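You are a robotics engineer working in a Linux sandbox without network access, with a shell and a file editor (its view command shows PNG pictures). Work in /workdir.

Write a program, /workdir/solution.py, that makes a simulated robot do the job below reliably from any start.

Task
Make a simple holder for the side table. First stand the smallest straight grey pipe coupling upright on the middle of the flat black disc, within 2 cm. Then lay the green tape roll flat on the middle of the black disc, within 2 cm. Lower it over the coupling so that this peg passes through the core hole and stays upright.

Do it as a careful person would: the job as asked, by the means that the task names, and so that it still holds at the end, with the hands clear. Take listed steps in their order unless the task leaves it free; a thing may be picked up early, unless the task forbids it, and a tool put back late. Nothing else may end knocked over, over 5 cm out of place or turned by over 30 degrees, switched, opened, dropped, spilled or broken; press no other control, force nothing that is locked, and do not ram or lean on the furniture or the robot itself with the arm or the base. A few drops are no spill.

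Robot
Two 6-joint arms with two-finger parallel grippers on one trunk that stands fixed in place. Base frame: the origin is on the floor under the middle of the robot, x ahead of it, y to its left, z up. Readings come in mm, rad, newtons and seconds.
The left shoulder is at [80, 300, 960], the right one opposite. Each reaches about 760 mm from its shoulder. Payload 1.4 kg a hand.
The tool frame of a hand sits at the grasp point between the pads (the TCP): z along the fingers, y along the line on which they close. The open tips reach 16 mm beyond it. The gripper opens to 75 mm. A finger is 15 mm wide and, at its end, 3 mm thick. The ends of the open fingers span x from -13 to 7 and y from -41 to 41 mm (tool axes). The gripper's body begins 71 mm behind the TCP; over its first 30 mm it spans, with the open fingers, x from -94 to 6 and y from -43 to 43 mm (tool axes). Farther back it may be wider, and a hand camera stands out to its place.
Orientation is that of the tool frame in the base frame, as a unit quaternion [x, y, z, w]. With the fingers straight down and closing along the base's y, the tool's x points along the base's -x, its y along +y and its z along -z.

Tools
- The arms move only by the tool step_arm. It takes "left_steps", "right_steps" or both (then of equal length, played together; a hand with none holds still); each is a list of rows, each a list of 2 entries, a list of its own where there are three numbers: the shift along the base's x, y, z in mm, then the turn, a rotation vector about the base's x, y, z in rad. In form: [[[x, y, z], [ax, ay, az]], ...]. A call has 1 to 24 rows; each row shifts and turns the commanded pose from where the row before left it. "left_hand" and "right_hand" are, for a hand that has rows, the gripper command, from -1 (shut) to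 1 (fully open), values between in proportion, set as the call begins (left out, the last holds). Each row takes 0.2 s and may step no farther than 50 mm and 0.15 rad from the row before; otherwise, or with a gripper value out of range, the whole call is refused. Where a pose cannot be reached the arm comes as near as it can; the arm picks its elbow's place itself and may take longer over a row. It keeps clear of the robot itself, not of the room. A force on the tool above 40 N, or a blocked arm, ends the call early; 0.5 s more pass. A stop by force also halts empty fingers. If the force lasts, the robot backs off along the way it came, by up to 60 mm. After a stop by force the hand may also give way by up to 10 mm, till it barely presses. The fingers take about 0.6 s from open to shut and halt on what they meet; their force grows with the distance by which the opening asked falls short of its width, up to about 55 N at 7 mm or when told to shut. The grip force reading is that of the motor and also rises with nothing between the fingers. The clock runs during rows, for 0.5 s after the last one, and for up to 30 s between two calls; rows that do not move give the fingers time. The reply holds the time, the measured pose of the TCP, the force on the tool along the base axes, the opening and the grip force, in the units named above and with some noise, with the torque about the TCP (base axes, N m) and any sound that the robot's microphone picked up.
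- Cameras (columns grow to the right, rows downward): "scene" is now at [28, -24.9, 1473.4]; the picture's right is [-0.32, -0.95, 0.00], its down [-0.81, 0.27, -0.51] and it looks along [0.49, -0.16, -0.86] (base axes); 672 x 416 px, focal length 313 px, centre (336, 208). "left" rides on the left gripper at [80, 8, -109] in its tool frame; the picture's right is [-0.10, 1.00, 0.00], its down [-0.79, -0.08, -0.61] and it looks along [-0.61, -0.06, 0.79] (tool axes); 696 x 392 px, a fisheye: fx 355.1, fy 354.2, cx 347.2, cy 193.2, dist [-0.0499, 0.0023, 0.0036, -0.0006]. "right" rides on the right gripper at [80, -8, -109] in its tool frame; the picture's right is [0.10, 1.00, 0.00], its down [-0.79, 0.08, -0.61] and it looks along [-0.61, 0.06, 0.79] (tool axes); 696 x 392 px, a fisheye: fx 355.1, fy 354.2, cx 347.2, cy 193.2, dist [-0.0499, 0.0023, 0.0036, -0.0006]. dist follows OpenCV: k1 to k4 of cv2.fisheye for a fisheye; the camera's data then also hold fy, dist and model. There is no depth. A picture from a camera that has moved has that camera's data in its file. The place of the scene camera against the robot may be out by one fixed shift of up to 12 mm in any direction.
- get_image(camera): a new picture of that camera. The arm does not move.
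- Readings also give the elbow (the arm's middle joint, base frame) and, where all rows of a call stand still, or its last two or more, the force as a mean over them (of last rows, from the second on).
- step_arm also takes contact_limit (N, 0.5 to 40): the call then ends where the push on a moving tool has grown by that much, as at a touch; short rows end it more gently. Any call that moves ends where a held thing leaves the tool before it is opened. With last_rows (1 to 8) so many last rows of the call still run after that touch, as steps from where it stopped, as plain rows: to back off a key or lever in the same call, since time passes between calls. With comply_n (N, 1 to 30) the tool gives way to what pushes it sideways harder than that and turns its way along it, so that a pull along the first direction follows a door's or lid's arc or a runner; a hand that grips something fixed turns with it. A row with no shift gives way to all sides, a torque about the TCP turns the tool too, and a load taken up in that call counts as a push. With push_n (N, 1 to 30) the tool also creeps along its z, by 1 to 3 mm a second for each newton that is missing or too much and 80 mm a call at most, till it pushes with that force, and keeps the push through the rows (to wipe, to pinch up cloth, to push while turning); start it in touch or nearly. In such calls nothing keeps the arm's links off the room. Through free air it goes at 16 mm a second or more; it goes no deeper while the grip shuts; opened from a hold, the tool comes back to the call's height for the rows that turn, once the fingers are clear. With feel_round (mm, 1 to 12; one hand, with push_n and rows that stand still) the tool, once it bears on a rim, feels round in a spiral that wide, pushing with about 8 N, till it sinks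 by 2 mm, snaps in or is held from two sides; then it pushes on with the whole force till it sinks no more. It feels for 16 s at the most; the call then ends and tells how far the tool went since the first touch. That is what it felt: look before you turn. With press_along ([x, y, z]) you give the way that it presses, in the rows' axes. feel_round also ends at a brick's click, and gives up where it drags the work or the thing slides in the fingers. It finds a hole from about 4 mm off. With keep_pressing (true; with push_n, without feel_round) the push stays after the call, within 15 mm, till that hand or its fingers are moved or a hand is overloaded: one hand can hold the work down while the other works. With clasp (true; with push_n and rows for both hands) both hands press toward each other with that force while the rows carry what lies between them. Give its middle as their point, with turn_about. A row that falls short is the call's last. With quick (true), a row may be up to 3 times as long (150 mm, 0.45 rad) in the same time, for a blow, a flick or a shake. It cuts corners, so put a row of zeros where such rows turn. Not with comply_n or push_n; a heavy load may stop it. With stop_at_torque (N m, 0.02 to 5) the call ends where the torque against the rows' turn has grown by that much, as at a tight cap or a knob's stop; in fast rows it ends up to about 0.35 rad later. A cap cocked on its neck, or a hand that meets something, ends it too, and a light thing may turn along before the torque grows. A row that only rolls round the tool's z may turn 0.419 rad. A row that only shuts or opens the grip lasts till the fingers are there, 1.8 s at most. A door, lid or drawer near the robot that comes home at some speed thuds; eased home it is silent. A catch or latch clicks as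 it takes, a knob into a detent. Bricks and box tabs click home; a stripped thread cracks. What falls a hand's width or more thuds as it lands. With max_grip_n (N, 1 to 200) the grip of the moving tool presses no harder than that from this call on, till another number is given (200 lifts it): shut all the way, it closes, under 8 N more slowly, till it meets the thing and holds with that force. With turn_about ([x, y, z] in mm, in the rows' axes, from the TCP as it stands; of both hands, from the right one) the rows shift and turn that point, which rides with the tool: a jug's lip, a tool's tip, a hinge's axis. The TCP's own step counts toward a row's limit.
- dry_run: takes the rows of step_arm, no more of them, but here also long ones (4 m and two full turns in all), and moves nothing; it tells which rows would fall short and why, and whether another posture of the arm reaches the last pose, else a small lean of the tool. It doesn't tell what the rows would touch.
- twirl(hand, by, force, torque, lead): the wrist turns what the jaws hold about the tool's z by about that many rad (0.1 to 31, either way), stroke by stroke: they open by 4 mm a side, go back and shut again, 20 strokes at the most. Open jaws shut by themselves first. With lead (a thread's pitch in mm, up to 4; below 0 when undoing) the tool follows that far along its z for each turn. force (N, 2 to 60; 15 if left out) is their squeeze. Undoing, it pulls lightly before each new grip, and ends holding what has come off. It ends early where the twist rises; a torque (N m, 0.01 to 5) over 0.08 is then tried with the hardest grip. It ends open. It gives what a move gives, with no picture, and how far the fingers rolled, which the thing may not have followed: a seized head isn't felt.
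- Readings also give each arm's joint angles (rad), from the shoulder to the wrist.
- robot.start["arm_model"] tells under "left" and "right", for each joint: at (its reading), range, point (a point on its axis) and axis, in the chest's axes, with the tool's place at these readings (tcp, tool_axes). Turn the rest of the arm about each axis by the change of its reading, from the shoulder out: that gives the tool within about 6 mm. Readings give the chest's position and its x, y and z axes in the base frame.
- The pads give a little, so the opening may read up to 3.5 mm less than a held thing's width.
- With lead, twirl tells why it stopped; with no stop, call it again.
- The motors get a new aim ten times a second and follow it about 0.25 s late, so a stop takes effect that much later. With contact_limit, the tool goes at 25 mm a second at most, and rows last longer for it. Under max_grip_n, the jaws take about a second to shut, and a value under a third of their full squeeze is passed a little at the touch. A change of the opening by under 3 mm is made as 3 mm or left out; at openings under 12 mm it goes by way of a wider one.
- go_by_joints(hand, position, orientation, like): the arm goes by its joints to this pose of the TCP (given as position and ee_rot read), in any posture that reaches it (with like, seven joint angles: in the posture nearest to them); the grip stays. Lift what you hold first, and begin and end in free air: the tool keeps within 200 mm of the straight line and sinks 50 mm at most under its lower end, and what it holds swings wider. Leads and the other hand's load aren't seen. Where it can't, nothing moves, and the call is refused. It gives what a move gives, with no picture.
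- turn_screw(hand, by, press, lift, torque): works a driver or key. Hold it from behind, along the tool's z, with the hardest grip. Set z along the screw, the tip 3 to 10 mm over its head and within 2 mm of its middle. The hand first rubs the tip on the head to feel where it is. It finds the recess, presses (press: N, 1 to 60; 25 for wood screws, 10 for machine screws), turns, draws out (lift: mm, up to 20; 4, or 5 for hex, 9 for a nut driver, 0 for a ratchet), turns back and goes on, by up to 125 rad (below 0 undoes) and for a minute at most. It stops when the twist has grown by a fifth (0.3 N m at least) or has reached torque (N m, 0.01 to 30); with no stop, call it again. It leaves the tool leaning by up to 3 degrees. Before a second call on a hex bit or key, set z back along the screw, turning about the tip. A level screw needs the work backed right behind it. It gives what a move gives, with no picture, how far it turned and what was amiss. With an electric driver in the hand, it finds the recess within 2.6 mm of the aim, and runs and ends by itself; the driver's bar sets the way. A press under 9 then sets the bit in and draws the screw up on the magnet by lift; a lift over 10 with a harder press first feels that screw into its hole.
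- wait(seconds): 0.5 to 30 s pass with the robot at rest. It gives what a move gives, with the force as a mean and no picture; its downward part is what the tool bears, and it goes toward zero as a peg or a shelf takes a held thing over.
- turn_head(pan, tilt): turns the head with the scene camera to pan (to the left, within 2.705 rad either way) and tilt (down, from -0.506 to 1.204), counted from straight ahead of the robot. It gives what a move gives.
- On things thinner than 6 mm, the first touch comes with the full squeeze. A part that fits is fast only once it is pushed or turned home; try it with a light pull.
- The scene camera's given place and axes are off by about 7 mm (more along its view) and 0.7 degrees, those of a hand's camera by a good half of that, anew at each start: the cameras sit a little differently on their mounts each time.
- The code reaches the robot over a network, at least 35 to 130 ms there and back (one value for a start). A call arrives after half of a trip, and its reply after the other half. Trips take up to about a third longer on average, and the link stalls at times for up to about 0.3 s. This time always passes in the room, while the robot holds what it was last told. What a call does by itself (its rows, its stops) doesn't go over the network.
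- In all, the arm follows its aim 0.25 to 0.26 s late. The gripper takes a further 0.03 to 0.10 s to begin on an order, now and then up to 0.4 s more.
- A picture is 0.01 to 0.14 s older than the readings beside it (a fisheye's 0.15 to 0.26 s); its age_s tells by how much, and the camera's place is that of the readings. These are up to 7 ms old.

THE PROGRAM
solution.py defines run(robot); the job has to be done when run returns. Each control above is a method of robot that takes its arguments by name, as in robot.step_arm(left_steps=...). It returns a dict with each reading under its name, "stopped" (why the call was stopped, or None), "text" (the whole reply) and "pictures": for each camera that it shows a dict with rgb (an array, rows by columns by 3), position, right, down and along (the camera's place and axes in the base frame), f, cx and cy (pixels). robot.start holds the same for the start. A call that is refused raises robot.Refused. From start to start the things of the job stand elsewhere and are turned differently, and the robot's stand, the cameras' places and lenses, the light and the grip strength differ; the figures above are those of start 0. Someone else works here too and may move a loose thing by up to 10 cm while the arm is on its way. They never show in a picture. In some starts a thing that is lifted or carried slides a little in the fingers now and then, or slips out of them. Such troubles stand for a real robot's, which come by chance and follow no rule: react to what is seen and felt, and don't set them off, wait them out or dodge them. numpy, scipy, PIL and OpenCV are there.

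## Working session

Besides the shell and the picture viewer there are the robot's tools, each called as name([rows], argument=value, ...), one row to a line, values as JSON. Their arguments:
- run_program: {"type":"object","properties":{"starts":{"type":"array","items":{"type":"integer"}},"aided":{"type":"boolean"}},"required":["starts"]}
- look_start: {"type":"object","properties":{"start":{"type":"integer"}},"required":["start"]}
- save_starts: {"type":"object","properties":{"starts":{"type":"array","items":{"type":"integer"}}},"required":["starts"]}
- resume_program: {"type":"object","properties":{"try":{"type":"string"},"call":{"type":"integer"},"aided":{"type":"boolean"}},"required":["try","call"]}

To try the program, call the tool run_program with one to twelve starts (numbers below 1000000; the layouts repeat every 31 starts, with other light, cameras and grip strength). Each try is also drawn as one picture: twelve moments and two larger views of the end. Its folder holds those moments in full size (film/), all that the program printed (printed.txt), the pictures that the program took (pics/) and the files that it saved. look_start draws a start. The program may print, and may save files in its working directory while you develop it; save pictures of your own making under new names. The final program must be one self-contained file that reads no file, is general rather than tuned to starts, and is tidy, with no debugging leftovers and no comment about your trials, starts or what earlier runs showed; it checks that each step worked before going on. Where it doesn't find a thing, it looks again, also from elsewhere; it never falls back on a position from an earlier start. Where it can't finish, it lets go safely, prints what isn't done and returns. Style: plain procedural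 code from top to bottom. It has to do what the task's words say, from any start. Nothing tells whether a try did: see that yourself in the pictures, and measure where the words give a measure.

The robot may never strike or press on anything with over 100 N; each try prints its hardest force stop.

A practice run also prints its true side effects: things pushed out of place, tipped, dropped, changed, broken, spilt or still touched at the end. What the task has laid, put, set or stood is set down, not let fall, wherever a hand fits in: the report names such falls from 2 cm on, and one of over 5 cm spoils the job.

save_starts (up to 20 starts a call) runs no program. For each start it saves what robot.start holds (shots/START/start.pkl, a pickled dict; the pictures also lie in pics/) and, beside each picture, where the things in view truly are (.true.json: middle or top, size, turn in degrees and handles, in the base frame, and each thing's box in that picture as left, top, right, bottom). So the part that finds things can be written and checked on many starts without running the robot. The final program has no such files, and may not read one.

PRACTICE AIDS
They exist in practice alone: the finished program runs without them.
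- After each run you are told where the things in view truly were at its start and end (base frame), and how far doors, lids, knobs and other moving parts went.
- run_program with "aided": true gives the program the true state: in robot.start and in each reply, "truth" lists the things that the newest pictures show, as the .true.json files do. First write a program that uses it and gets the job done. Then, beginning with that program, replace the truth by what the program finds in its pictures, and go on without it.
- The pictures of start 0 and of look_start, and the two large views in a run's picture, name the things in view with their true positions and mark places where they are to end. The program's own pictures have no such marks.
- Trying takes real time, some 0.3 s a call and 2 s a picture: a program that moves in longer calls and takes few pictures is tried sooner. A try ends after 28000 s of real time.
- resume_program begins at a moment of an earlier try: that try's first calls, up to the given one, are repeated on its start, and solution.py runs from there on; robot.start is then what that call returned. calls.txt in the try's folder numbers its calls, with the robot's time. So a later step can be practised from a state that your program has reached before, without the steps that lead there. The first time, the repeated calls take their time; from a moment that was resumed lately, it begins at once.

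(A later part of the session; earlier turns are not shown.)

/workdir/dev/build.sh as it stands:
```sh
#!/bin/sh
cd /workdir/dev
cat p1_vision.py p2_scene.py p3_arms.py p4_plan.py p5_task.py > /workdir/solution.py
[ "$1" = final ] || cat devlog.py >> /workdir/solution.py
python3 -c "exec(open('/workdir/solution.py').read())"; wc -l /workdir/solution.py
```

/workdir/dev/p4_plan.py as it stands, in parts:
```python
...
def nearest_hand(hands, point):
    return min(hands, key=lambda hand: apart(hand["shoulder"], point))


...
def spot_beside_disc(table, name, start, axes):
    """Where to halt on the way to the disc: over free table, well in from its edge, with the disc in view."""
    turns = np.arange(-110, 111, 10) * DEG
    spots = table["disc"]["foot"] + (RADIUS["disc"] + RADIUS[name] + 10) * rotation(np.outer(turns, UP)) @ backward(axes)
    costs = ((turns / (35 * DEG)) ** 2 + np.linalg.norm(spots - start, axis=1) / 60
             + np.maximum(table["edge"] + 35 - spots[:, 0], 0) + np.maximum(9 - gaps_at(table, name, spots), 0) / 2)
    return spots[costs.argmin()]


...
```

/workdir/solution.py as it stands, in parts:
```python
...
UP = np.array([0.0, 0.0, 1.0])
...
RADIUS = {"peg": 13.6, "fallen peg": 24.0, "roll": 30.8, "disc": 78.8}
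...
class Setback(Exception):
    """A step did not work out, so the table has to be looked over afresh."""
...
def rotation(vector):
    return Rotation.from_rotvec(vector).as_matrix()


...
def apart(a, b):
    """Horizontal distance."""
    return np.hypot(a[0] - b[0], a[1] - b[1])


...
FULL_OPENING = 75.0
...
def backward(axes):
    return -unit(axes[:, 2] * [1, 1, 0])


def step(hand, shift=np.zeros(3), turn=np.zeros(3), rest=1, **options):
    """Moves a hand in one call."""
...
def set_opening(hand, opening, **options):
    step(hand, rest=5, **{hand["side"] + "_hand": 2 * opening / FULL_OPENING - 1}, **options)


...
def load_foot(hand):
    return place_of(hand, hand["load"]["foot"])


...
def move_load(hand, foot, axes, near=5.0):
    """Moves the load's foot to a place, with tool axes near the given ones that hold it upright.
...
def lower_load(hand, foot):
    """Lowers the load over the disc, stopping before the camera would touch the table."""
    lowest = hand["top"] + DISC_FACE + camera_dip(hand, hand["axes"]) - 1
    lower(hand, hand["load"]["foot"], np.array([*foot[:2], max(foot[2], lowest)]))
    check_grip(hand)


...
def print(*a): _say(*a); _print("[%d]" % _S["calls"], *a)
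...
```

run_program(starts=[57,58,59,62,89,90,93,88,81,74,92,124], aided=true)

```text
start 57: the program ran to its end; ended at 193 s after 162 calls; force stops 0; side effects: none; picture: runs/018_start57/film.png
truly, at the start (base frame, mm): pipe coupling middle [535.0, 159.0, 880.0], turned 98.0 degrees; reactor disc middle [652.0, 68.0, 863.0], turned 80.0 degrees; insulating tape middle [715.0, -69.0, 869.0], turned -175.0 degrees; thread tape middle [730.0, -175.0, 868.0], turned -180.0 degrees; parts tray middle [720.0, 570.0, 915.0], turned -177.0 degrees; pipe elbow middle [786.0, 495.0, 883.0], turned -167.0 degrees; pipe coupling middle [691.0, 629.0, 892.0], turned -176.0 degrees
truly, at the end (base frame, mm): pipe coupling middle [647.0, 69.0, 886.0], turned 94.0 degrees; reactor disc middle [652.0, 68.0, 863.0], turned 80.0 degrees; insulating tape middle [648.0, 70.0, 876.0], turned -166.0 degrees
[19] PLAN left stand peg cost 0.4 tilt 46 [533. 147.] -> [646.  50.]
[82] PLAN right thread roll cost 6.8 tilt 56 [719. -71.] -> [648.  49.]
[162] Done: the coupling stands on the middle of the disc, with the roll around it.
[162] cpu 12 pics 29

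start 58: the program ran to its end; ended at 190 s after 151 calls; force stops 0; side effects: none; picture: runs/018_start58/film.png
truly, at the start (base frame, mm): pipe coupling middle [594.0, 135.0, 880.0], turned 85.0 degrees; reactor disc middle [574.0, -96.0, 863.0], turned -42.0 degrees; insulating tape middle [698.0, -254.0, 869.0], turned 28.0 degrees; thread tape middle [730.0, -367.0, 868.0], turned -180.0 degrees; parts tray middle [720.0, 570.0, 915.0], turned -177.0 degrees
truly, at the end (base frame, mm): pipe coupling middle [574.0, -96.0, 886.0], turned 65.0 degrees; reactor disc middle [574.0, -96.0, 863.0], turned -42.0 degrees; insulating tape middle [575.0, -96.0, 876.0], turned 45.0 degrees
[20] PLAN left stand peg cost 0.3 tilt 46 [593. 125.] -> [574. -91.]
[79] PLAN right thread roll cost 0.5 tilt 48 [ 700. -250.] -> [575. -92.]
[151] Done: the coupling stands on the middle of the disc, with the roll around it.
[151] cpu 14 pics 28

start 59: the program ran to its end; ended at 302 s after 242 calls; force stops 0; side effects: none; picture: runs/018_start59/film.png
truly, at the start (base frame, mm): pipe coupling middle [571.0, 259.0, 880.0], turned -179.0 degrees; reactor disc middle [654.0, 86.0, 863.0], turned -19.0 degrees; insulating tape middle [618.0, -233.0, 869.0], turned -100.0 degrees; thread tape middle [780.0, -199.0, 868.0], turned -180.0 degrees
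truly, at the end (base frame, mm): pipe coupling middle [653.0, 85.0, 886.0], turned 161.0 degrees; reactor disc middle [654.0, 86.0, 863.0], turned -19.0 degrees; insulating tape middle [655.0, 85.0, 876.0], turned -67.0 degrees
[19] PLAN left stand peg cost 0.4 tilt 46 [573. 261.] -> [655.  83.]
[108] PLAN right shift roll cost 0.7 tilt 38 [ 620. -234.] -> [ 581. -100.]
[166] PLAN left thread roll cost 0.7 tilt 50 [ 583. -100.] -> [653.  83.]
[242] Done: the coupling stands on the middle of the disc, with the roll around it.
[242] cpu 25 pics 39

start 62: the program ran to its end; ended at 201 s after 165 calls; force stops 0; side effects: none; picture: runs/018_start62/film.png
truly, at the start (base frame, mm): pipe coupling middle [640.0, 51.0, 880.0], turned 164.0 degrees; reactor disc middle [542.0, -119.0, 863.0], turned -95.0 degrees; insulating tape middle [530.0, -340.0, 869.0], turned -176.0 degrees; thread tape middle [730.0, -396.0, 868.0], turned -180.0 degrees
truly, at the end (base frame, mm): pipe coupling middle [544.0, -123.0, 886.0], turned 140.0 degrees; reactor disc middle [543.0, -120.0, 863.0], turned -95.0 degrees; insulating tape middle [547.0, -122.0, 876.0], turned -151.0 degrees
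[20] PLAN left stand peg cost 0.4 tilt 46 [643.  61.] -> [ 539. -107.]
[77] PLAN right thread roll cost 0.0 tilt 38 [ 532. -329.] -> [ 542. -109.]
[165] Done: the coupling stands on the middle of the disc, with the roll around it.
[165] cpu 16 pics 29

start 89: the program ran to its end; ended at 185 s after 150 calls; force stops 0; side effects: none; picture: runs/018_start89/film.png
truly, at the start (base frame, mm): pipe coupling middle [594.0, 135.0, 880.0], turned 85.0 degrees; reactor disc middle [574.0, -96.0, 863.0], turned -42.0 degrees; insulating tape middle [698.0, -254.0, 869.0], turned 28.0 degrees; thread tape middle [730.0, -367.0, 868.0], turned -180.0 degrees; parts tray middle [720.0, 570.0, 915.0], turned -177.0 degrees; pipe elbow middle [786.0, 495.0, 883.0], turned -167.0 degrees
truly, at the end (base frame, mm): pipe coupling middle [573.0, -95.0, 886.0], turned 64.0 degrees; reactor disc middle [574.0, -96.0, 863.0], turned -42.0 degrees; insulating tape middle [575.0, -95.0, 876.0], turned 47.0 degrees
[20] PLAN left stand peg cost 0.3 tilt 46 [592. 126.] -> [574. -91.]
[79] PLAN right thread roll cost 0.5 tilt 48 [ 700. -251.] -> [575. -93.]
[150] Done: the coupling stands on the middle of the disc, with the roll around it.
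[150] cpu 14 pics 27

start 90: the program ran to its end; ended at 304 s after 236 calls; force stops 0; side effects: none; picture: runs/018_start90/film.png
truly, at the start (base frame, mm): pipe coupling middle [571.0, 259.0, 880.0], turned -179.0 degrees; reactor disc middle [654.0, 86.0, 863.0], turned -19.0 degrees; insulating tape middle [618.0, -233.0, 869.0], turned -100.0 degrees; thread tape middle [780.0, -199.0, 868.0], turned -180.0 degrees
truly, at the end (base frame, mm): pipe coupling middle [655.0, 84.0, 886.0], turned 151.0 degrees; reactor disc middle [654.0, 86.0, 863.0], turned -19.0 degrees; insulating tape middle [654.0, 85.0, 876.0], turned -66.0 degrees
[19] PLAN left stand peg cost 0.3 tilt 46 [571. 262.] -> [655.  84.]
[28] Setback: the peg isn't seen where it was.
[40] PLAN left stand peg cost 0.3 tilt 46 [603. 321.] -> [655.  85.]
[98] PLAN right shift roll cost 0.6 tilt 38 [ 619. -234.] -> [578. -50.]
[160] PLAN left thread roll cost 0.8 tilt 48 [581. -51.] -> [656.  83.]
[236] Done: the coupling stands on the middle of the disc, with the roll around it.
[236] cpu 23 pics 41

start 93: the program ran to its end; ended at 251 s after 199 calls; force stops 0; side effects: none; picture: runs/018_start93/film.png
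truly, at the start (base frame, mm): pipe coupling middle [640.0, 51.0, 880.0], turned 164.0 degrees; reactor disc middle [542.0, -119.0, 863.0], turned -95.0 degrees; insulating tape middle [530.0, -340.0, 869.0], turned -176.0 degrees; thread tape middle [730.0, -396.0, 868.0], turned -180.0 degrees
truly, at the end (base frame, mm): pipe coupling middle [545.0, -120.0, 886.0], turned 143.0 degrees; reactor disc middle [542.0, -119.0, 863.0], turned -95.0 degrees; insulating tape middle [547.0, -119.0, 876.0], turned -147.0 degrees
[20] PLAN left stand peg cost 0.4 tilt 46 [644.  60.] -> [ 540. -107.]
[79] PLAN right thread roll cost 0.0 tilt 38 [ 532. -329.] -> [ 541. -106.]
[101] Setback: the right hand was stopped: stopped in row 4 (right hand): the held thing left the tool; the commanded pose is now the measured one.
[119] PLAN right thread roll cost 0.0 tilt 38 [ 536. -271.] -> [ 541. -106.]
[199] Done: the coupling stands on the middle of the disc, with the roll around it.
[199] cpu 21 pics 36

start 88: the program ran to its end; ended at 188 s after 153 calls; force stops 0; side effects: none; picture: runs/018_start88/film.png
truly, at the start (base frame, mm): pipe coupling middle [535.0, 159.0, 880.0], turned 98.0 degrees; reactor disc middle [652.0, 68.0, 863.0], turned 80.0 degrees; insulating tape middle [715.0, -69.0, 869.0], turned -175.0 degrees; thread tape middle [730.0, -175.0, 868.0], turned -180.0 degrees; parts tray middle [720.0, 570.0, 915.0], turned -177.0 degrees; pipe elbow middle [786.0, 495.0, 883.0], turned -167.0 degrees; pipe coupling middle [691.0, 629.0, 892.0], turned -176.0 degrees
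truly, at the end (base frame, mm): pipe coupling middle [650.0, 65.0, 886.0], turned 93.0 degrees; reactor disc middle [652.0, 68.0, 863.0], turned 80.0 degrees; insulating tape middle [651.0, 65.0, 876.0], turned -164.0 degrees
[19] PLAN left stand peg cost 0.4 tilt 48 [536. 146.] -> [646.  49.]
[80] PLAN right thread roll cost 6.4 tilt 56 [719. -73.] -> [647.  50.]
[153] Done: the coupling stands on the middle of the disc, with the roll around it.
[153] cpu 14 pics 30

start 81: the program ran to its end; ended at 184 s after 155 calls; force stops 0; side effects: none; picture: runs/018_start81/film.png
truly, at the start (base frame, mm): pipe coupling middle [573.0, 409.0, 880.0], turned -57.0 degrees; reactor disc middle [575.0, 172.0, 863.0], turned 174.0 degrees; insulating tape middle [516.0, 33.0, 869.0], turned -91.0 degrees; thread tape middle [730.0, -120.0, 868.0], turned -180.0 degrees
truly, at the end (base frame, mm): pipe coupling middle [578.0, 172.0, 886.0], turned -83.0 degrees; reactor disc middle [575.0, 172.0, 863.0], turned 174.0 degrees; insulating tape middle [577.0, 173.0, 876.0], turned -74.0 degrees
[19] PLAN left stand peg cost 0.0 tilt 38 [573. 414.] -> [576. 169.]
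[84] PLAN left thread roll cost 0.1 tilt 38 [516.  26.] -> [576. 169.]
[155] Done: the coupling stands on the middle of the disc, with the roll around it.
[155] cpu 15 pics 28

start 74: the program ran to its end; ended at 217 s after 175 calls; force stops 0; side effects: none; picture: runs/018_start74/film.png
truly, at the start (base frame, mm): pipe coupling middle [670.0, 65.0, 880.0], turned -141.0 degrees; reactor disc middle [572.0, -112.0, 863.0], turned -111.0 degrees; insulating tape middle [559.0, -329.0, 869.0], turned -175.0 degrees; thread tape middle [730.0, -446.0, 868.0], turned -180.0 degrees
truly, at the end (base frame, mm): pipe coupling middle [571.0, -112.0, 886.0], turned -158.0 degrees; reactor disc middle [572.0, -112.0, 863.0], turned -111.0 degrees; insulating tape middle [571.0, -111.0, 876.0], turned -152.0 degrees
[20] PLAN left stand peg cost 1.2 tilt 54 [670.  62.] -> [ 575. -112.]
[76] PLAN right thread roll cost 0.0 tilt 38 [ 561. -334.] -> [ 574. -112.]
[85] Setback: the roll isn't seen where it was.
[97] PLAN right thread roll cost 0.0 tilt 38 [ 550. -389.] -> [ 573. -112.]
[175] Done: the coupling stands on the middle of the disc, with the roll around it.
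[175] cpu 17 pics 32

start 92: the program ran to its end; ended at 209 s after 158 calls; force stops 0; side effects: none; picture: runs/018_start92/film.png
truly, at the start (base frame, mm): pipe coupling middle [661.0, 253.0, 880.0], turned 8.0 degrees; reactor disc middle [558.0, -5.0, 863.0], turned -118.0 degrees; insulating tape middle [592.0, -253.0, 869.0], turned -127.0 degrees; thread tape middle [761.0, -250.0, 868.0], turned -180.0 degrees
truly, at the end (base frame, mm): pipe coupling middle [561.0, -4.0, 886.0], turned -21.0 degrees; reactor disc middle [558.0, -5.0, 863.0], turned -118.0 degrees; insulating tape middle [559.0, -5.0, 876.0], turned -101.0 degrees
[20] PLAN left stand peg cost 0.0 tilt 40 [661. 257.] -> [559.  -9.]
[76] PLAN right thread roll cost 0.0 tilt 38 [ 593. -264.] -> [561.  -9.]
[158] Done: the coupling stands on the middle of the disc, with the roll around it.
[158] cpu 15 pics 30

start 124: the program ran to its end; ended at 193 s after 153 calls; force stops 0; side effects: none; picture: runs/018_start124/film.png
truly, at the start (base frame, mm): pipe coupling middle [640.0, 51.0, 880.0], turned 164.0 degrees; reactor disc middle [542.0, -119.0, 863.0], turned -95.0 degrees; insulating tape middle [530.0, -340.0, 869.0], turned -176.0 degrees; thread tape middle [730.0, -396.0, 868.0], turned -180.0 degrees
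truly, at the end (base frame, mm): pipe coupling middle [543.0, -120.0, 886.0], turned 146.0 degrees; reactor disc middle [542.0, -120.0, 863.0], turned -95.0 degrees; insulating tape middle [544.0, -120.0, 876.0], turned -151.0 degrees
[20] PLAN left stand peg cost 0.4 tilt 46 [641.  60.] -> [ 540. -106.]
[74] PLAN right thread roll cost 0.0 tilt 38 [ 533. -329.] -> [ 538. -106.]
[153] Done: the coupling stands on the middle of the disc, with the roll around it.
[153] cpu 16 pics 28
```

```bash
cd /workdir/runs; for r in 018_start62 018_start93 018_start124 018_start74 018_start92 018_start81; do echo == $r; awk '/^carry/{c=1} c&&/disc foot/{print; c=0}' $r/dev.txt | cut -c1-150; done; echo; awk '/PLAN/{c++} c==1' 018_start59/dev.txt | cut -c1-170 | sed -n 1,110p
```

```text
== 018_start62
  pic 10 disc foot [ 548.2 -121.7  864. ] moved [  8.9 -15.1   2.3] lean [-1.5  1.2] share 0.90 84 err [ 6.3 -2.6  5.1] tilt 0
  pic 21 disc foot [ 534.8 -116.3  855.7] moved [ -4.7 -10.1  -3.2] lean [-1.1 -1.2] share 0.65 64 err [-7.3  2.7 -3.2] tilt 0
== 018_start93
  pic 10 disc foot [ 547.6 -121.4  864.1] moved [  7.6 -14.9   2.1] lean [-1.3  0.8] share 0.86 80 err [ 5.6 -2.3  5.2] tilt 0
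  pic 22 disc foot [ 537.8 -105.3  859.2] moved [ 0.3 20.   0. ] lean [0.1 0. ] share 0.92 115 err [-4.2 13.7  0.3] tilt 0
  pic 29 disc foot [ 534.4 -117.7  856.2] moved [ -3.6 -12.3  -3. ] lean [-1.1 -1.2] share 0.65 66 err [-7.7  1.4 -2.7] tilt 0
== 018_start124
  pic 10 disc foot [ 547.7 -121.6  863.4] moved [  8.  -15.1   1.5] lean [-1.3  0.6] share 0.87 81 err [ 5.7 -2.5  4.5] tilt 0
  pic 21 disc foot [ 534.4 -115.8  856.3] moved [ -3.1 -10.   -2.6] lean [-0.8 -1.2] share 0.70 64 err [-7.6  3.2 -2.6] tilt 0
== 018_start74
  pic 10 disc foot [ 573.3 -114.6  862.7] moved [-2.1 -3.   1.1] lean [ 0.1 -0.7] share 0.85 89 err [ 1.3 -2.6  3.8] tilt 0
  pic 26 disc foot [ 575.6 -109.3  860.6] moved [ 0.7  2.5 -0.5] lean [ 0.2 -0.1] share 0.84 57 err [3.6 2.7 1.7] tilt 0
== 018_start92
  pic 10 disc foot [561.2  -8.8 864.6] moved [ 1.8 -0.   2.2] lean [-0.7  0.2] share 0.90 82 err [ 3.2 -3.7  5.7] tilt 0
  pic 23 disc foot [564.  -3. 866.] moved [5.5 4.5 2.5] lean [ 0.7 -0.3] share 0.84 56 err [6.  2.  7.1] tilt 0
== 018_start81
  pic 11 disc foot [576.4 169.9 865.7] moved [0.1 0.8 2.5] lean [ 0.3 -0.3] share 0.89 72 err [ 1.4 -2.1  6.8] tilt 0
  pic 22 disc foot [573.2 168.5 866.4] moved [-3.1 -0.9  3.2] lean [-0.8  0.3] share 0.75 89 err [-1.8 -3.4  7.5] tilt 0

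PLAN left stand peg cost 0.4 tilt 46 [573. 261.] -> [655.  83.]
pick_up call 19
    20 t36 l cmd [40.7  2.1  7.9] [ -2.3 -22.4   0.6] at [492.3, 266.3, 998.1] F [ 4. -0.  1.] g 75.0 
    21 t38 l cmd [0. 0. 0.]  at [492.4, 266.2, 998.5] F [ 4. -0.  0.] g 51.9 
    22 t40 l cmd [ -3.7   1.7 -51.3]  at [489.5, 267.3, 956.7] F [-1. -1.  2.] g 51.9 
  pic 5 peg foot [572.9 260.8 865.1] moved [-0.  -0.7  1.3] lean [-0.1  0.9] share 0.84 74 err [2.2 1.8 4.7] tilt 0
    25 t42 l cmd [ 53.9  -4.3 -30.2]  at [538.9, 264.5, 920.6] F [-7.  0. -0.] g 51.9 
    26 t43 l cmd [ 4.6 -1.4  5.9]  at [546.2, 264.0, 929.3] F [-4. -0. -0.] g 51.9 
  pic 6 peg foot [572.5 259.7 865.2] moved [-0.4 -1.1  0.1] lean [0.1 1.3] share 0.81 58 err [1.9 0.7 4.8] tilt 0
    29 t46 l cmd [ 21.6  -4.  -18.9]  at [565.5, 260.7, 908.8] F [-5.  0.  1.] g 51.9 
    30 t47 l cmd [ 2.6 -0.6  1.8]  at [569.9, 260.2, 912.0] F [-5.  1. -1.] g 51.9 
  pic 7 peg foot [571.8 257.2 865.6] moved [-0.7 -2.5  0.4] lean [0.6 2.1] share 0.75 54 err [ 1.5 -2.   5.2] tilt 0
    33 t49 l cmd [ -2.7  -2.5 -13.1]  at [571.3, 258.1, 904.5] F [0. 0. 2.] g 51.9 
    34 t50 l cmd [-4.1 -0.5 -5.6]  at [565.3, 257.7, 894.7] F [ 1. -0.  1.] g 51.9 
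    35 t51 l cmd [ 1.4 -0.   3. ]  at [565.3, 257.7, 894.7] F [-2. -0.  1.] g 51.9 
    36 t52 l cmd [ 1.4 -0.   3. ]  at [566.7, 257.6, 896.8] F [-4.  0. -0.] g 51.9 
    37 t53 l cmd [0.4 0.  1.5]  at [566.9, 257.4, 897.5] F [-3.  1. -1.] g 51.9 
  pic 8 peg foot [570.7 257.1 865.9] moved [-1.1 -0.2  0.3] lean [0.3 1.6] share 0.86 62 err [ 0.3 -2.   5.5] tilt 0
    40 t57 l cmd [0. 0. 0.]  at [567.4, 257.4, 899.3] F [-2.  1.  1.] g 28.6 
carry call 40
    41 t58 l cmd [-0.9  0.2 29.8] [-0.3 -1.6  0. ] at [564.7, 258.4, 917.1] F [-0. -1. -2.] g 28.6 
    42 t59 l cmd [ 1.8 -0.8 12. ] [-0.  -1.5 -0.1] at [566.9, 257.2, 929.7] F [ 1.  0. -3.] g 28.6 
  pic 9 peg foot [572.9 256.6 896.1] moved [ 1.8 -0.1 -0.4] lean [ 0.5 -1.2] share 0.82 59 err [ 1.5 -2.6  6.7] tilt 2
  load in tool [21.1  0.2 26.9] [-73.2  -1.8 -68.1] slack 146 tilt 48.3
    45 t62 l cmd [ -2.5 -60.2  -0.2] [-0.4  1.3 -8. ] at [565.5, 199.0, 941.5] F [-6.  1. -0.] g 28.6 
    46 t63 l cmd [ -1.   -2.1 -11.9] [ 0.4  1.4 -0.4] at [564.6, 196.7, 929.9] F [-4.  0. -0.] g 28.6 
    47 t65 l cmd [ -3.2 -60.3  -0.3] [ 0.2  0.1 -7.6] at [561.5, 137.0, 930.0] F [-5.  2.  0.] g 28.4 
  pic 10 peg foot [569.1 133.5 895.7] moved [ 2.8 -1.2 -0.5] lean [-1.3 -2.5] share 0.67 48 err [ 1.3 -5.   6.3] tilt 0
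  load in tool [19.5 -0.  29.4] [-69.9  -1.2 -71.5] slack 124 tilt 47.1
  pic 10 disc foot [655.   82.3 867.3] moved [ 0.2 -0.7  3.5] lean [-0.2 -0.4] share 0.88 94 err [ 1.  -3.7  8.4] tilt 0
    50 t68 l cmd [ 83.2 -50.5  -0.8] [ 1.1  2.1 -0.1] at [646.3, 85.8, 931.4] F [-12.   5.  -2.] g 28.4 
  pic 11 peg foot [651.6  83.5 897.4] moved [-1.   0.7  0.4] lean [0.8 1. ] share 0.75 54 err [-0.1 -4.7  6. ] tilt 2
  load in tool [20.1  0.3 28.3] [-72.   -2.2 -69.4] slack 26 tilt 44.8
  pic 11 disc foot [653.4  81.4 866.6] moved [-1.2 -1.1  0.1] lean [-0.2  0.2] share 0.69 45 err [-0.6 -4.6  7.7] tilt 0
line_up call 52
    53 t71 l cmd [ 1.3 -1.5  0. ]  at [647.4, 84.9, 931.5] F [-14.   5.  -2.] g 28.4 
    54 t72 l cmd [ 0.6 -0.8  0. ]  at [648.1, 83.5, 931.9] F [-7.  4. -1.] g 28.4 
lower call 54
    55 t73 l cmd [ 0.1  0.1 -3. ]  at [647.9, 83.2, 930.1] F [-3.  2.  1.] g 28.4 
    56 t73 l cmd [ 0.2  0.2 -3. ]  at [648.1, 83.1, 928.5] F [0. 1. 1.] g 28.4 
    57 t74 l cmd [ 0.1  0.3 -3. ]  at [648.3, 83.2, 926.0] F [-0.  0.  2.] g 28.4 
    58 t75 l cmd [ 0.   0.2 -3. ]  at [648.5, 83.2, 922.7] F [1. 0. 2.] g 28.4 
    59 t76 l cmd [-0.1  0.2 -3. ]  at [646.5, 83.7, 913.9] F [3. 0. 1.] g 28.4 
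    60 t77 l cmd [ 1.3 -0.1 -3. ]  at [647.4, 83.6, 913.7] F [-7.  3.  0.] g 28.4 
    61 t77 l cmd [ 0.7 -0.1 -3. ]  at [649.0, 82.9, 912.2] F [-5.  2.  0.] g 28.4 
    62 t78 l cmd [-0.3  0.4 -3. ]  at [649.4, 82.9, 909.4] F [ 3. -0.  2.] g 28.4 
  pic 12 peg foot [655.3  80.3 874.6] moved [ 0.8 -0.6 -0.3] lean [0.3 0.5] share 0.72 52 err [ 0.5 -4.8  6.2] tilt 2
  load in tool [19.6  0.  29.1] [-71.   -1.1 -70.4] slack 29 tilt 44.7
  pic 12 disc foot [652.8  81.9 864. ] moved [-0.7  0.3 -2.6] lean [0.1 0.1] share 0.70 61 err [-1.1 -4.1  5.1] tilt 0
lower call 64
    65 t81 l cmd [ 0.  0. -3.]  at [649.7, 82.5, 907.5] F [1. 0. 2.] g 28.4 
    66 t82 l cmd [ 0.  0. -3.]  at [651.7, 82.2, 907.3] F [ 1. -1.  2.] g 28.4 
    67 t82 l cmd [ 0.  0. -3.]  at [652.6, 81.5, 907.2] F [ 2. -1.  3.] g 28.4 
    68 t83 l cmd [ 0.  0. -3.]  at [655.8, 80.3, 907.0] F [ 5. -2.  3.] g 28.4 
    69 t84 l cmd [ 0.  0. -3.]  at [657.1, 79.9, 906.8] F [ 3. -1.  4.] g 28.4 
    70 t85 l cmd [0. 0. 4.]  at [656.8, 79.8, 907.0] F [-0.  0.  2.] g 28.4 
  pic 13 peg foot [663.3  77.  873. ] moved [-1.   0.4  0.1] lean [-0.4 -1.4] share 0.79 57 err [-0.2 -4.9  6.6] tilt 1
  load in tool [20.2  0.1 28.3] [-71.8  -1.2 -69.6] slack 31 tilt 47.3
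  pic 13 disc foot [653.6  81.  867.1] moved [ 0.6 -0.7  3. ] lean [-0.1 -0.2] share 0.68 60 err [-0.4 -5.   8.2] tilt 0
    73 t88 l cmd [-13.5   5.4  22.1]  at [640.7, 86.8, 908.1] F [ 0. -0. -1.] g 28.4 
    74 t89 l cmd [ 3.2 -1.9 21.2] [-0.5 -1.2  0.8] at [638.3, 87.9, 921.1] F [-1.  0. -2.] g 28.4 
    75 t90 l cmd [ 3.9 -2.1  5.7] [-1.  -1.4  0. ] at [642.1, 85.8, 927.4] F [-0.  1. -2.] g 28.4 
  pic 14 peg foot [647.5  83.5 893.5] moved [-0.3  0.1  0. ] lean [-0.   0.2] share 0.62 45 err [-0.5 -4.5  8.1] tilt 1
  load in tool [20.4  0.1 28. ] [-71.7  -0.8 -69.7] slack 35 tilt 45.6
  pic 14 disc foot [653.9  81.4 868.5] moved [0.5 0.3 1.4] lean [-0.1  0. ] share 0.66 50 err [-0.1 -4.6  9.6] tilt 0
line_up call 77
    78 t93 l cmd [ 4.5 -1.5  0. ]  at [648.1, 83.5, 944.0] F [-4.  1. -1.] g 28.4 
lower call 78
    79 t94 l cmd [-0.4  0.3 -3. ]  at [648.2, 83.7, 943.6] F [ 2. -0.  1.] g 28.4 
    80 t94 l cmd [-0.4  0.2 -3. ]  at [646.9, 84.6, 938.5] F [ 2. -1.  2.] g 28.4 
    81 t95 l cmd [ 0.5 -0.4 -3. ]  at [646.5, 84.1, 935.7] F [-6.  2. -1.] g 28.4 
    82 t96 l cmd [ 0.8 -0.1 -3. ]  at [647.5, 83.6, 936.3] F [-3.  1.  2.] g 28.4 
    83 t97 l cmd [ 0.1  0.2 -3. ]  at [648.2, 83.5, 932.7] F [-2.  0.  1.] g 28.4 
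    84 t98 l cmd [-0.4  0.3 -3. ]  at [647.7, 85.1, 927.2] F [-2.  0.  0.] g 28.4 
    85 t98 l cmd [-0.  -0.7 -3. ]  at [647.7, 83.4, 925.9] F [ 1. -0.  2.] g 28.4 
    86 t99 l cmd [-0.1  0.3 -3. ]  at [647.7, 83.4, 923.5] F [1. 0. 2.] g 28.4 
    87 t100 l cmd [-0.1  0.3 -3. ]  at [647.7, 84.0, 921.3] F [ 0. -1.  1.] g 28.4 
    88 t101 l cmd [-0.1 -0.  -3. ]  at [647.2, 83.1, 917.2] F [ 6. -2.  2.] g 28.4 
    89 t101 l cmd [ 0.3  0.5 -3. ]  at [648.2, 84.1, 915.5] F [-2. -0.  2.] g 28.4 
    90 t102 l cmd [-0.4 -0.1 -3. ]  at [646.9, 84.2, 909.9] F [-6.  2.  0.] g 28.4 
  pic 15 peg foot [653.3  81.9 876.1] moved [ 0.1 -0.   0.1] lean [ 0.1 -0.7] share 0.74 53 err [ 0.1 -4.1  6.7] tilt 1
  load in tool [20.2  0.1 28.1] [-72.5  -1.6 -68.8] slack 42 tilt 47.2
  pic 15 disc foot [654.2  82.  867.2] moved [ 0.3  0.6 -1.3] lean [-0.1  0. ] share 0.74 77 err [ 0.2 -4.   8.3] tilt 0
let_go call 92
    93 t106 l cmd [0. 0. 0.]  at [648.5, 83.8, 911.0] F [ 2. -0.  2.] g 52.4 
    94 t107 l cmd [ 0.  0. 12.]  at [646.3, 84.9, 912.7] F [-3.  0. -1.] g 52.4 
    95 t109 l cmd [-32.8  12.1  40. ]  at [618.3, 94.6, 952.8] F [ 5. -2.  0.] g 52.4 
    96 t110 l cmd [ 0.   0.  49.4]  at [614.9, 96.2, 1004.0] F [-9.  4. -4.] g 52.4 
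    97 t114 l cmd [-354.9  303.8   -1.8] [-1.8 37.9 44.5] at [261.9, 398.9, 1004.4] F [2. 0. 1.] g 52.4 
scene {'disc': array([663.5,  81.4, 852.4]), 'edge': 534.0, 'roll': array([ 626.5, -239.5,  852.4]), 'peg': array([661.4,  81.3, 852.4]), 'clutter': 131}
    100 t120 l cmd [ 251.1 -263.    -2.2] [  0.8 -15.1 -46. ] at [508.7, 138.9, 1005.9] F [-10.   4.  -5.] g 52.4 
    101 t123 l cmd [0. 0. 0.]  at [509.7, 140.2, 1006.4] F [0. 0. 0.] g 75.0 
  pic 17 disc foot [654.8  85.6 863. ] moved [-8.7  4.1 -4.2] lean [0.5 0.2] share 0.95 120 err [ 0.8 -0.5  4.1] tilt 0
  pic 17 roll foot [657.3  68.1 869.9] moved [  2.2 -16.2   0. ] lean [0. 0.] share 0.06 5 err [ 39.3 301.1  10.4] tilt 0
  pic 17 peg foot [653.9  84.4 870. ] moved [-1.2  0.   0.1] lean [0.  0.1] share 0.77 68 err [ 1.  -1.6  3.6] tilt 0
  pic 17 peg foot [653.9  84.3 869.8] moved [-1.2 -0.  -0. ] lean [0.  0.5] share 0.75 66 err [ 1.1 -1.7  3.4] tilt 0
inspected left lean [-1.   1.5  0.6] top 863.9 mount [  80.3    7.2 -105.8] 87.0
    104 t130 l cmd [-249.7  259.9   -7.5] [-0.6 16.3 45.2] at [263.1, 396.7, 994.7] F [4. 0. 1.] g 75.0 
    105 t134 r cmd [237.3 149.1   2.1] [ -3.  -14.6  32.5] at [495.1, -250.0, 993.7] F [-6. -1. -2.] g 75.0 
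    106 t135 r cmd [0. 0. 0.]  at [495.2, -250.0, 993.7] F [-5. -1. -1.] g 75.0 
  pic 18 roll foot [ 619.7 -234.2  854.4] moved [ 1.5  2.4 -2.6] lean [-1.  -0.1] share 0.99 83 err [ 1.7 -1.  -5.1] tilt 0
```

```bash
cd /workdir/dev; python3 - <<'E'
def sub(f,a,b):
    s=open(f).read(); assert s.count(a)==1,(f,a,s.count(a)); open(f,'w').write(s.replace(a,b))
sub('p4_plan.py','''    spots = table["disc"]["foot"] + (RADIUS["disc"] + RADIUS[name] + 10) * rotation(np.outer(turns, UP)) @ backward(axes)
''','''    ways = rotation(np.outer(turns, UP)) @ backward(axes)
    spots = table["disc"]["foot"] + (RADIUS["disc"] + RADIUS[name] + 10) * ways
''')
E
cat > inject.py <<'E'


# ---- fault injection (development only)
_MAP = {542: "A", 646: "B", 674: "C", 572: "D", 703: "E", 715: "E", 581: "F", 575: "F", 620: "G", 597: "G", 630: "H", 661: "I"}
_I = {"mode": None, "done": set()}
def _once(key):
    if key in _I["done"]: return False
    _I["done"].add(key); print("INJECT", _I["mode"], key); return True
def _drop(hand):
    set_opening(hand, FULL_OPENING); set_opening(hand, FULL_OPENING); hand["load"] = None
    step(hand, 40 * UP + 20 * backward(hand["axes"]))
    raise Setback("injected drop")
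_check_hold = check_hold
def check_hold(hand):
    v = _check_hold(hand); k = hand["load"]["kind"]; far = apart(load_foot(hand), _I["from"]) > 60
    if (_I["mode"], k, far) in (("A", "roll", True), ("B", "roll", False), ("B", "peg", True)) and _once((k, far)): raise Setback("injected slide")
    return v
_pick_up = pick_up
def pick_up(plan, table, thing):
    _pick_up(plan, table, thing); _I["from"] = load_foot(plan["hand"])
_centre = centre_over_peg
def centre_over_peg(hand, table):
    if _I["mode"] == "I" and _once("over"): _drop(hand)
    r = _centre(hand, table)
    if _I["mode"] in "CD" and _once("centred"):
        if _I["mode"] == "D": lower_load(hand, table["peg"]["foot"] + 20 * UP)
        raise Setback("injected")
    return r
_follow_disc = follow_disc
def follow_disc(hand, table, view):
    r = _follow_disc(hand, table, view); k = hand["load"]["kind"]; d = apart(load_foot(hand), r)
    if _I["mode"] in "FG" and k == "roll" and d < 80 and _once("waypoint"):
        if _I["mode"] == "G": move_load(hand, load_foot(hand) + (r - load_foot(hand)) * [.55, .55, 0], hand["axes"])
        _drop(hand)
    if _I["mode"] == "H" and k == "peg" and d < 20 and _once("peg"): _drop(hand)
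    return r
_choose = choose_plan
def choose_plan(hands, table, name, aside):
    global DRAG_FROM, DRAG_TO
    DRAG_FROM, DRAG_TO = 707, 680
    if _I["mode"] == "E" and name == "roll" and _once("drag"):
        r = apart(nearest_hand(hands, table["roll"]["foot"])["shoulder"], table["roll"]["foot"]); DRAG_FROM, DRAG_TO = r - 5, r - 50
    return _choose(hands, table, name, aside)
_run2 = run
def run(robot):
    _I["mode"] = _MAP.get(round([t for t in robot.start["truth"] if t["name"] == "reactor disc"][0]["centre"][0]), "-")
    _run2(robot)
E
./build.sh; cat inject.py >> ../solution.py; python3 -c "exec(open('/workdir/solution.py').read())"
```

```text
1338 /workdir/solution.py
```

run_program(starts=[0,2,4,12,5,3,6,19,21,22,23,25], aided=true)

```text
start 0: the program ran to its end; ended at 367 s after 280 calls; force stops 0; side effects: none; picture: runs/019_start0/film.png
truly, at the start (base frame, mm): pipe coupling middle [640.0, 51.0, 880.0], turned 164.0 degrees; reactor disc middle [542.0, -119.0, 863.0], turned -95.0 degrees; insulating tape middle [530.0, -340.0, 869.0], turned -176.0 degrees; thread tape middle [730.0, -396.0, 868.0], turned -180.0 degrees
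truly, at the end (base frame, mm): pipe coupling middle [542.0, -120.0, 886.0], turned 137.0 degrees; reactor disc middle [542.0, -118.0, 863.0], turned -95.0 degrees; insulating tape middle [543.0, -119.0, 876.0], turned -136.0 degrees
[20] PLAN left stand peg cost 0.4 tilt 46 [644.  61.] -> [ 540. -106.]
[30] Setback: the peg isn't seen where it was.
[44] PLAN left stand peg cost 0.3 tilt 46 [666. 149.] -> [ 538. -104.]
[98] PLAN right thread roll cost 0.0 tilt 38 [ 533. -329.] -> [ 539. -104.]
[126] INJECT A ('roll', np.True_)
[126] Setback: injected slide.
[162] PLAN right thread roll cost 9.0 tilt 58 [ 525. -209.] -> [ 540. -104.]
[186] Setback: the right hand was stopped: stopped in row 3 (right hand): the held thing left the tool; the commanded pose is now the measured one.
[203] PLAN right thread roll cost 9.0 tilt 58 [ 520. -205.] -> [ 539. -104.]
[280] Done: the coupling stands on the middle of the disc, with the roll around it.
[280] cpu 33 pics 50

start 2: the program ran to its end; ended at 401 s after 291 calls; force stops 0; side effects: none; picture: runs/019_start2/film.png
truly, at the start (base frame, mm): pipe coupling middle [635.0, 209.0, 880.0], turned -144.0 degrees; reactor disc middle [646.0, 67.0, 863.0], turned -100.0 degrees; insulating tape middle [538.0, -100.0, 869.0], turned -35.0 degrees; thread tape middle [730.0, -167.0, 868.0], turned -180.0 degrees
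truly, at the end (base frame, mm): pipe coupling middle [650.0, 65.0, 886.0], turned -159.0 degrees; reactor disc middle [647.0, 66.0, 863.0], turned -100.0 degrees; insulating tape middle [650.0, 66.0, 876.0], turned -21.0 degrees
[21] PLAN left stand peg cost 0.3 tilt 46 [637. 205.] -> [646.  55.]
[48] INJECT B ('peg', np.True_)
[48] Setback: injected slide.
[86] PLAN left stand peg cost 1.3 tilt 46 [579. 124.] -> [647.  54.]
[142] PLAN left thread roll cost 0.4 tilt 48 [ 541. -110.] -> [648.  54.]
[150] Setback: the roll isn't seen where it was.
[163] PLAN left thread roll cost 0.7 tilt 50 [ 531. -170.] -> [648.  54.]
[183] INJECT B ('roll', np.False_)
[183] Setback: injected slide.
[220] PLAN left thread roll cost 0.6 tilt 48 [ 527. -167.] -> [648.  54.]
[291] Done: the coupling stands on the middle of the disc, with the roll around it.
[291] cpu 28 pics 51

start 4: the program ran to its end; ended at 374 s after 297 calls; force stops 0; side effects: none; picture: runs/019_start4/film.png
truly, at the start (base frame, mm): pipe coupling middle [573.0, 306.0, 880.0], turned 147.0 degrees; reactor disc middle [674.0, 149.0, 863.0], turned 2.0 degrees; insulating tape middle [519.0, -66.0, 869.0], turned 144.0 degrees; thread tape middle [730.0, -179.0, 868.0], turned -180.0 degrees; parts tray middle [720.0, 570.0, 915.0], turned -177.0 degrees; pipe elbow middle [786.0, 495.0, 883.0], turned -167.0 degrees; pipe coupling middle [691.0, 629.0, 892.0], turned -176.0 degrees
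truly, at the end (base frame, mm): pipe coupling middle [672.0, 146.0, 886.0], turned 141.0 degrees; reactor disc middle [674.0, 149.0, 863.0], turned 2.0 degrees; insulating tape middle [675.0, 147.0, 876.0], turned 159.0 degrees
[19] PLAN left stand peg cost 0.6 tilt 50 [574. 302.] -> [674. 142.]
[28] Setback: the peg isn't seen where it was.
[40] PLAN left stand peg cost 0.6 tilt 50 [541. 212.] -> [673. 143.]
[101] PLAN left thread roll cost 0.9 tilt 52 [519. -69.] -> [673. 142.]
[145] INJECT C centred
[145] Setback: injected.
[183] PLAN left thread roll cost 1.1 tilt 50 [556. 127.] -> [673. 144.]
[206] Setback: the left hand was stopped: stopped in row 2 (left hand): the held thing left the tool; the commanded pose is now the measured one.
[224] PLAN left thread roll cost 1.1 tilt 52 [557. 127.] -> [674. 142.]
[297] Done: the coupling stands on the middle of the disc, with the roll around it.
[297] cpu 33 pics 53

start 12: the program ran to its end; ended at 313 s after 248 calls; force stops 0; side effects: none; picture: runs/019_start12/film.png
truly, at the start (base frame, mm): pipe coupling middle [670.0, 65.0, 880.0], turned -141.0 degrees; reactor disc middle [572.0, -112.0, 863.0], turned -111.0 degrees; insulating tape middle [559.0, -329.0, 869.0], turned -175.0 degrees; thread tape middle [730.0, -446.0, 868.0], turned -180.0 degrees
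truly, at the end (base frame, mm): pipe coupling middle [572.0, -114.0, 886.0], turned -158.0 degrees; reactor disc middle [572.0, -112.0, 863.0], turned -111.0 degrees; insulating tape middle [573.0, -112.0, 876.0], turned -160.0 degrees
[20] PLAN left stand peg cost 1.2 tilt 54 [670.  62.] -> [ 576. -112.]
[80] PLAN right thread roll cost 0.0 tilt 38 [ 560. -334.] -> [ 575. -114.]
[133] INJECT D centred
[142] Setback: injected.
[176] PLAN right thread roll cost 1.8 tilt 38 [ 520. -221.] -> [ 574. -113.]
[248] Done: the coupling stands on the middle of the disc, with the roll around it.
[248] cpu 28 pics 40

start 5: the program ran to its end; ended at 255 s after 201 calls; force stops 0; side effects: none; picture: runs/019_start5/film.png
truly, at the start (base frame, mm): pipe coupling middle [544.0, 370.0, 880.0], turned -82.0 degrees; reactor disc middle [703.0, 285.0, 863.0], turned -145.0 degrees; insulating tape middle [653.0, 79.0, 869.0], turned 79.0 degrees; thread tape middle [730.0, -35.0, 868.0], turned -180.0 degrees
truly, at the end (base frame, mm): pipe coupling middle [706.0, 285.0, 886.0], turned -91.0 degrees; reactor disc middle [703.0, 285.0, 863.0], turned -145.0 degrees; insulating tape middle [704.0, 285.0, 876.0], turned 98.0 degrees
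[19] PLAN left stand peg cost 0.9 tilt 52 [542. 373.] -> [705. 289.]
[77] INJECT E drag
[77] PLAN left drag roll cost -106.3 tilt 62 [655.  84.] -> [608. 101.]
[130] PLAN left thread roll cost 1.2 tilt 54 [612. 103.] -> [705. 288.]
[201] Done: the coupling stands on the middle of the disc, with the roll around it.
[201] cpu 19 pics 36

start 3: the program ran to its end; ended at 259 s after 202 calls; force stops 0; side effects: none; picture: runs/019_start3/film.png
truly, at the start (base frame, mm): pipe coupling middle [559.0, 143.0, 880.0], turned -121.0 degrees; reactor disc middle [715.0, -154.0, 863.0], turned 1.0 degrees; insulating tape middle [724.0, -284.0, 869.0], turned 28.0 degrees; thread tape middle [730.0, -422.0, 868.0], turned -180.0 degrees; parts tray middle [720.0, 570.0, 915.0], turned -177.0 degrees; pipe elbow middle [786.0, 495.0, 883.0], turned -167.0 degrees; pipe coupling middle [691.0, 629.0, 892.0], turned -176.0 degrees
truly, at the end (base frame, mm): pipe coupling middle [715.0, -155.0, 886.0], turned -152.0 degrees; reactor disc middle [715.0, -154.0, 863.0], turned 1.0 degrees; insulating tape middle [714.0, -153.0, 876.0], turned 29.0 degrees
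[20] PLAN right stand peg cost 1.2 tilt 54 [561. 152.] -> [ 713. -148.]
[82] INJECT E drag
[82] PLAN right drag roll cost -57.2 tilt 62 [ 728. -285.] -> [ 678. -286.]
[130] PLAN right thread roll cost 2.8 tilt 54 [ 681. -283.] -> [ 713. -150.]
[202] Done: the coupling stands on the middle of the disc, with the roll around it.
[202] cpu 21 pics 35

start 6: the program ran to its end; ended at 253 s after 195 calls; force stops 0; side effects: none; picture: runs/019_start6/film.png
truly, at the start (base frame, mm): pipe coupling middle [623.0, 276.0, 880.0], turned -45.0 degrees; reactor disc middle [581.0, 79.0, 863.0], turned 1.0 degrees; insulating tape middle [710.0, -96.0, 869.0], turned -63.0 degrees; thread tape middle [730.0, -187.0, 868.0], turned -180.0 degrees; parts tray middle [720.0, 570.0, 915.0], turned -177.0 degrees; pipe elbow middle [786.0, 495.0, 883.0], turned -167.0 degrees; pipe coupling middle [691.0, 629.0, 892.0], turned -176.0 degrees
truly, at the end (base frame, mm): pipe coupling middle [584.0, 77.0, 886.0], turned -68.0 degrees; reactor disc middle [581.0, 79.0, 863.0], turned 1.0 degrees; insulating tape middle [583.0, 77.0, 876.0], turned -33.0 degrees
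[19] PLAN left stand peg cost 0.0 tilt 38 [624. 274.] -> [581.  78.]
[81] PLAN right thread roll cost 4.5 tilt 56 [712. -90.] -> [583.  76.]
[112] INJECT F waypoint
[115] Setback: injected drop.
[126] PLAN right thread roll cost 0.9 tilt 52 [540.  26.] -> [583.  75.]
[195] Done: the coupling stands on the middle of the disc, with the roll around it.
[195] cpu 23 pics 37

start 19: the program ran to its end; ended at 260 s after 193 calls; force stops 0; side effects: none; picture: runs/019_start19/film.png
truly, at the start (base frame, mm): pipe coupling middle [573.0, 409.0, 880.0], turned -57.0 degrees; reactor disc middle [575.0, 172.0, 863.0], turned 174.0 degrees; insulating tape middle [516.0, 33.0, 869.0], turned -91.0 degrees; thread tape middle [730.0, -120.0, 868.0], turned -180.0 degrees
truly, at the end (base frame, mm): pipe coupling middle [576.0, 171.0, 886.0], turned -84.0 degrees; reactor disc middle [575.0, 172.0, 863.0], turned 174.0 degrees; insulating tape middle [575.0, 171.0, 876.0], turned -59.0 degrees
[19] PLAN left stand peg cost 0.0 tilt 38 [573. 415.] -> [576. 170.]
[80] PLAN left thread roll cost 0.1 tilt 38 [516.  27.] -> [577. 169.]
[109] INJECT F waypoint
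[112] Setback: injected drop.
[123] PLAN right thread roll cost 3.0 tilt 58 [551. 118.] -> [576. 168.]
[193] Done: the coupling stands on the middle of the disc, with the roll around it.
[193] cpu 24 pics 39

start 21: the program ran to its end; ended at 1472 s after 666 calls; force stops 0; side effects: insulating tape doesn't lie flat; insulating tape was let fall 2 cm into its place; picture: runs/019_start21/film.png
truly, at the start (base frame, mm): pipe coupling middle [669.0, 362.0, 880.0], turned -68.0 degrees; reactor disc middle [620.0, 214.0, 863.0], turned 59.0 degrees; insulating tape middle [550.0, -81.0, 869.0], turned 92.0 degrees; thread tape middle [730.0, -69.0, 868.0], turned -180.0 degrees; pipe coupling middle [691.0, 679.0, 892.0], turned -176.0 degrees
truly, at the end (base frame, mm): pipe coupling middle [623.0, 212.0, 886.0], turned -103.0 degrees; reactor disc middle [620.0, 214.0, 863.0], turned 59.0 degrees; insulating tape middle [595.0, 190.0, 896.0], turned 122.0 degrees
[19] PLAN left stand peg cost 1.1 tilt 42 [674. 363.] -> [621. 207.]
[84] PLAN left thread roll cost 0.1 tilt 42 [553. -97.] -> [622. 206.]
[119] INJECT G waypoint
[123] Setback: injected drop.
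[185] Setback: the roll isn't found.
[227] Setback: the peg isn't found.
[281] Setback: the peg isn't found.
[323] Setback: the peg isn't found.
[365] Setback: the peg isn't found.
[407] Setback: the peg isn't found.
[465] Setback: the roll isn't found.
[507] Setback: the peg isn't found.
[561] Setback: the peg isn't found.
[623] Setback: the roll isn't found.
[665] Setback: the peg isn't found.
[666] Not done: the coupling doesn't stand on the middle of the disc, and the roll doesn't lie around the coupling.
[666] cpu 539 pics 153

start 22: the program ran to its end; ended at 1755 s after 678 calls; force stops 0; side effects: insulating tape doesn't lie flat; picture: runs/019_start22/film.png
truly, at the start (base frame, mm): pipe coupling middle [603.0, 133.0, 880.0], turned -9.0 degrees; reactor disc middle [597.0, -73.0, 863.0], turned 37.0 degrees; insulating tape middle [574.0, -316.0, 869.0], turned -124.0 degrees; thread tape middle [730.0, -342.0, 868.0], turned -180.0 degrees; parts tray middle [720.0, 570.0, 915.0], turned -177.0 degrees; pipe elbow middle [786.0, 495.0, 883.0], turned -167.0 degrees; pipe coupling middle [691.0, 629.0, 892.0], turned -176.0 degrees
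truly, at the end (base frame, mm): pipe coupling middle [596.0, -74.0, 886.0], turned 13.0 degrees; reactor disc middle [597.0, -73.0, 863.0], turned 37.0 degrees; insulating tape middle [583.0, -102.0, 897.0], turned -106.0 degrees
[20] PLAN left stand peg cost 1.1 tilt 54 [602. 131.] -> [598. -72.]
[41] Setback: the left hand was stopped: stopped in row 3 (left hand): the held thing left the tool; the commanded pose is now the measured one.
[60] PLAN left stand peg cost 1.1 tilt 54 [576. 143.] -> [598. -71.]
[120] PLAN right thread roll cost 0.0 tilt 38 [ 575. -321.] -> [595. -73.]
[150] INJECT G waypoint
[154] Setback: injected drop.
[209] Setback: the peg isn't found.
[263] Setback: the peg isn't found.
[317] Setback: the peg isn't found.
[371] Setback: the peg isn't found.
[425] Setback: the peg isn't found.
[453] PLAN right shift roll cost 0.0 tilt 38 [ 583. -101.] -> [ 531. -350.]
[458] Setback: the roll isn't seen where it was.
[514] Setback: the peg isn't found.
[568] Setback: the peg isn't found.
[622] Setback: the peg isn't found.
[677] Setback: the peg isn't found.
[678] Not done: the coupling doesn't stand on the middle of the disc, and the roll doesn't lie around the coupling.
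[678] cpu 720 pics 154

start 23: the program ran to its end; ended at 211 s after 162 calls; force stops 0; side effects: none; picture: runs/019_start23/film.png
truly, at the start (base frame, mm): pipe coupling middle [602.0, 368.0, 880.0], turned -56.0 degrees; reactor disc middle [630.0, 181.0, 863.0], turned 108.0 degrees; insulating tape middle [592.0, -20.0, 869.0], turned -178.0 degrees; thread tape middle [730.0, -76.0, 868.0], turned -180.0 degrees
truly, at the end (base frame, mm): pipe coupling middle [629.0, 177.0, 886.0], turned -73.0 degrees; reactor disc middle [630.0, 181.0, 863.0], turned 109.0 degrees; insulating tape middle [627.0, 178.0, 876.0], turned -160.0 degrees
[19] PLAN left stand peg cost 1.2 tilt 50 [602. 364.] -> [630. 173.]
[29] Setback: the peg isn't seen where it was.
[41] PLAN left stand peg cost 0.0 tilt 38 [531. 379.] -> [631. 173.]
[74] INJECT H peg
[77] Setback: injected drop.
[90] PLAN left thread roll cost 0.1 tilt 42 [589.  -7.] -> [628. 170.]
[162] Done: the coupling stands on the middle of the disc, with the roll around it.
[162] cpu 17 pics 32

start 25: the program ran to its end; ended at 472 s after 308 calls; force stops 0; side effects: insulating tape was dropped, not set down; insulating tape was let fall 5 cm into its place; picture: runs/019_start25/film.png
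truly, at the start (base frame, mm): pipe coupling middle [662.0, 281.0, 880.0], turned 118.0 degrees; reactor disc middle [661.0, -56.0, 863.0], turned 101.0 degrees; insulating tape middle [587.0, -248.0, 869.0], turned 130.0 degrees; thread tape middle [730.0, -211.0, 868.0], turned -180.0 degrees
truly, at the end (base frame, mm): pipe coupling middle [662.0, -60.0, 886.0], turned 63.0 degrees; reactor disc middle [661.0, -56.0, 863.0], turned 101.0 degrees; insulating tape middle [663.0, -58.0, 876.0], turned 142.0 degrees
[20] PLAN left stand peg cost 4.4 tilt 60 [664. 288.] -> [659. -49.]
[44] Setback: the left hand was stopped: stopped in row 3 (left hand): the held thing left the tool; the commanded pose is now the measured one.
[66] PLAN left right fallen peg cost 14.9 tilt 54 [587. 183.] -> [550. 150.]
[68] Setback: the left hand can't reach far enough.
[80] PLAN left shift fallen peg cost 23.0 tilt 38 [587. 179.] -> [548. 200.]
[143] PLAN left right fallen peg cost 10.0 tilt 54 [551. 211.] -> [548. 100.]
[205] PLAN right stand peg cost 0.9 tilt 52 [553. 108.] -> [659. -49.]
[261] PLAN right thread roll cost 1.1 tilt 54 [ 588. -246.] -> [660. -51.]
[297] INJECT I over
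[300] Setback: injected drop.
[308] Done: the coupling stands on the middle of the disc, with the roll around it.
[308] cpu 50 pics 58
```

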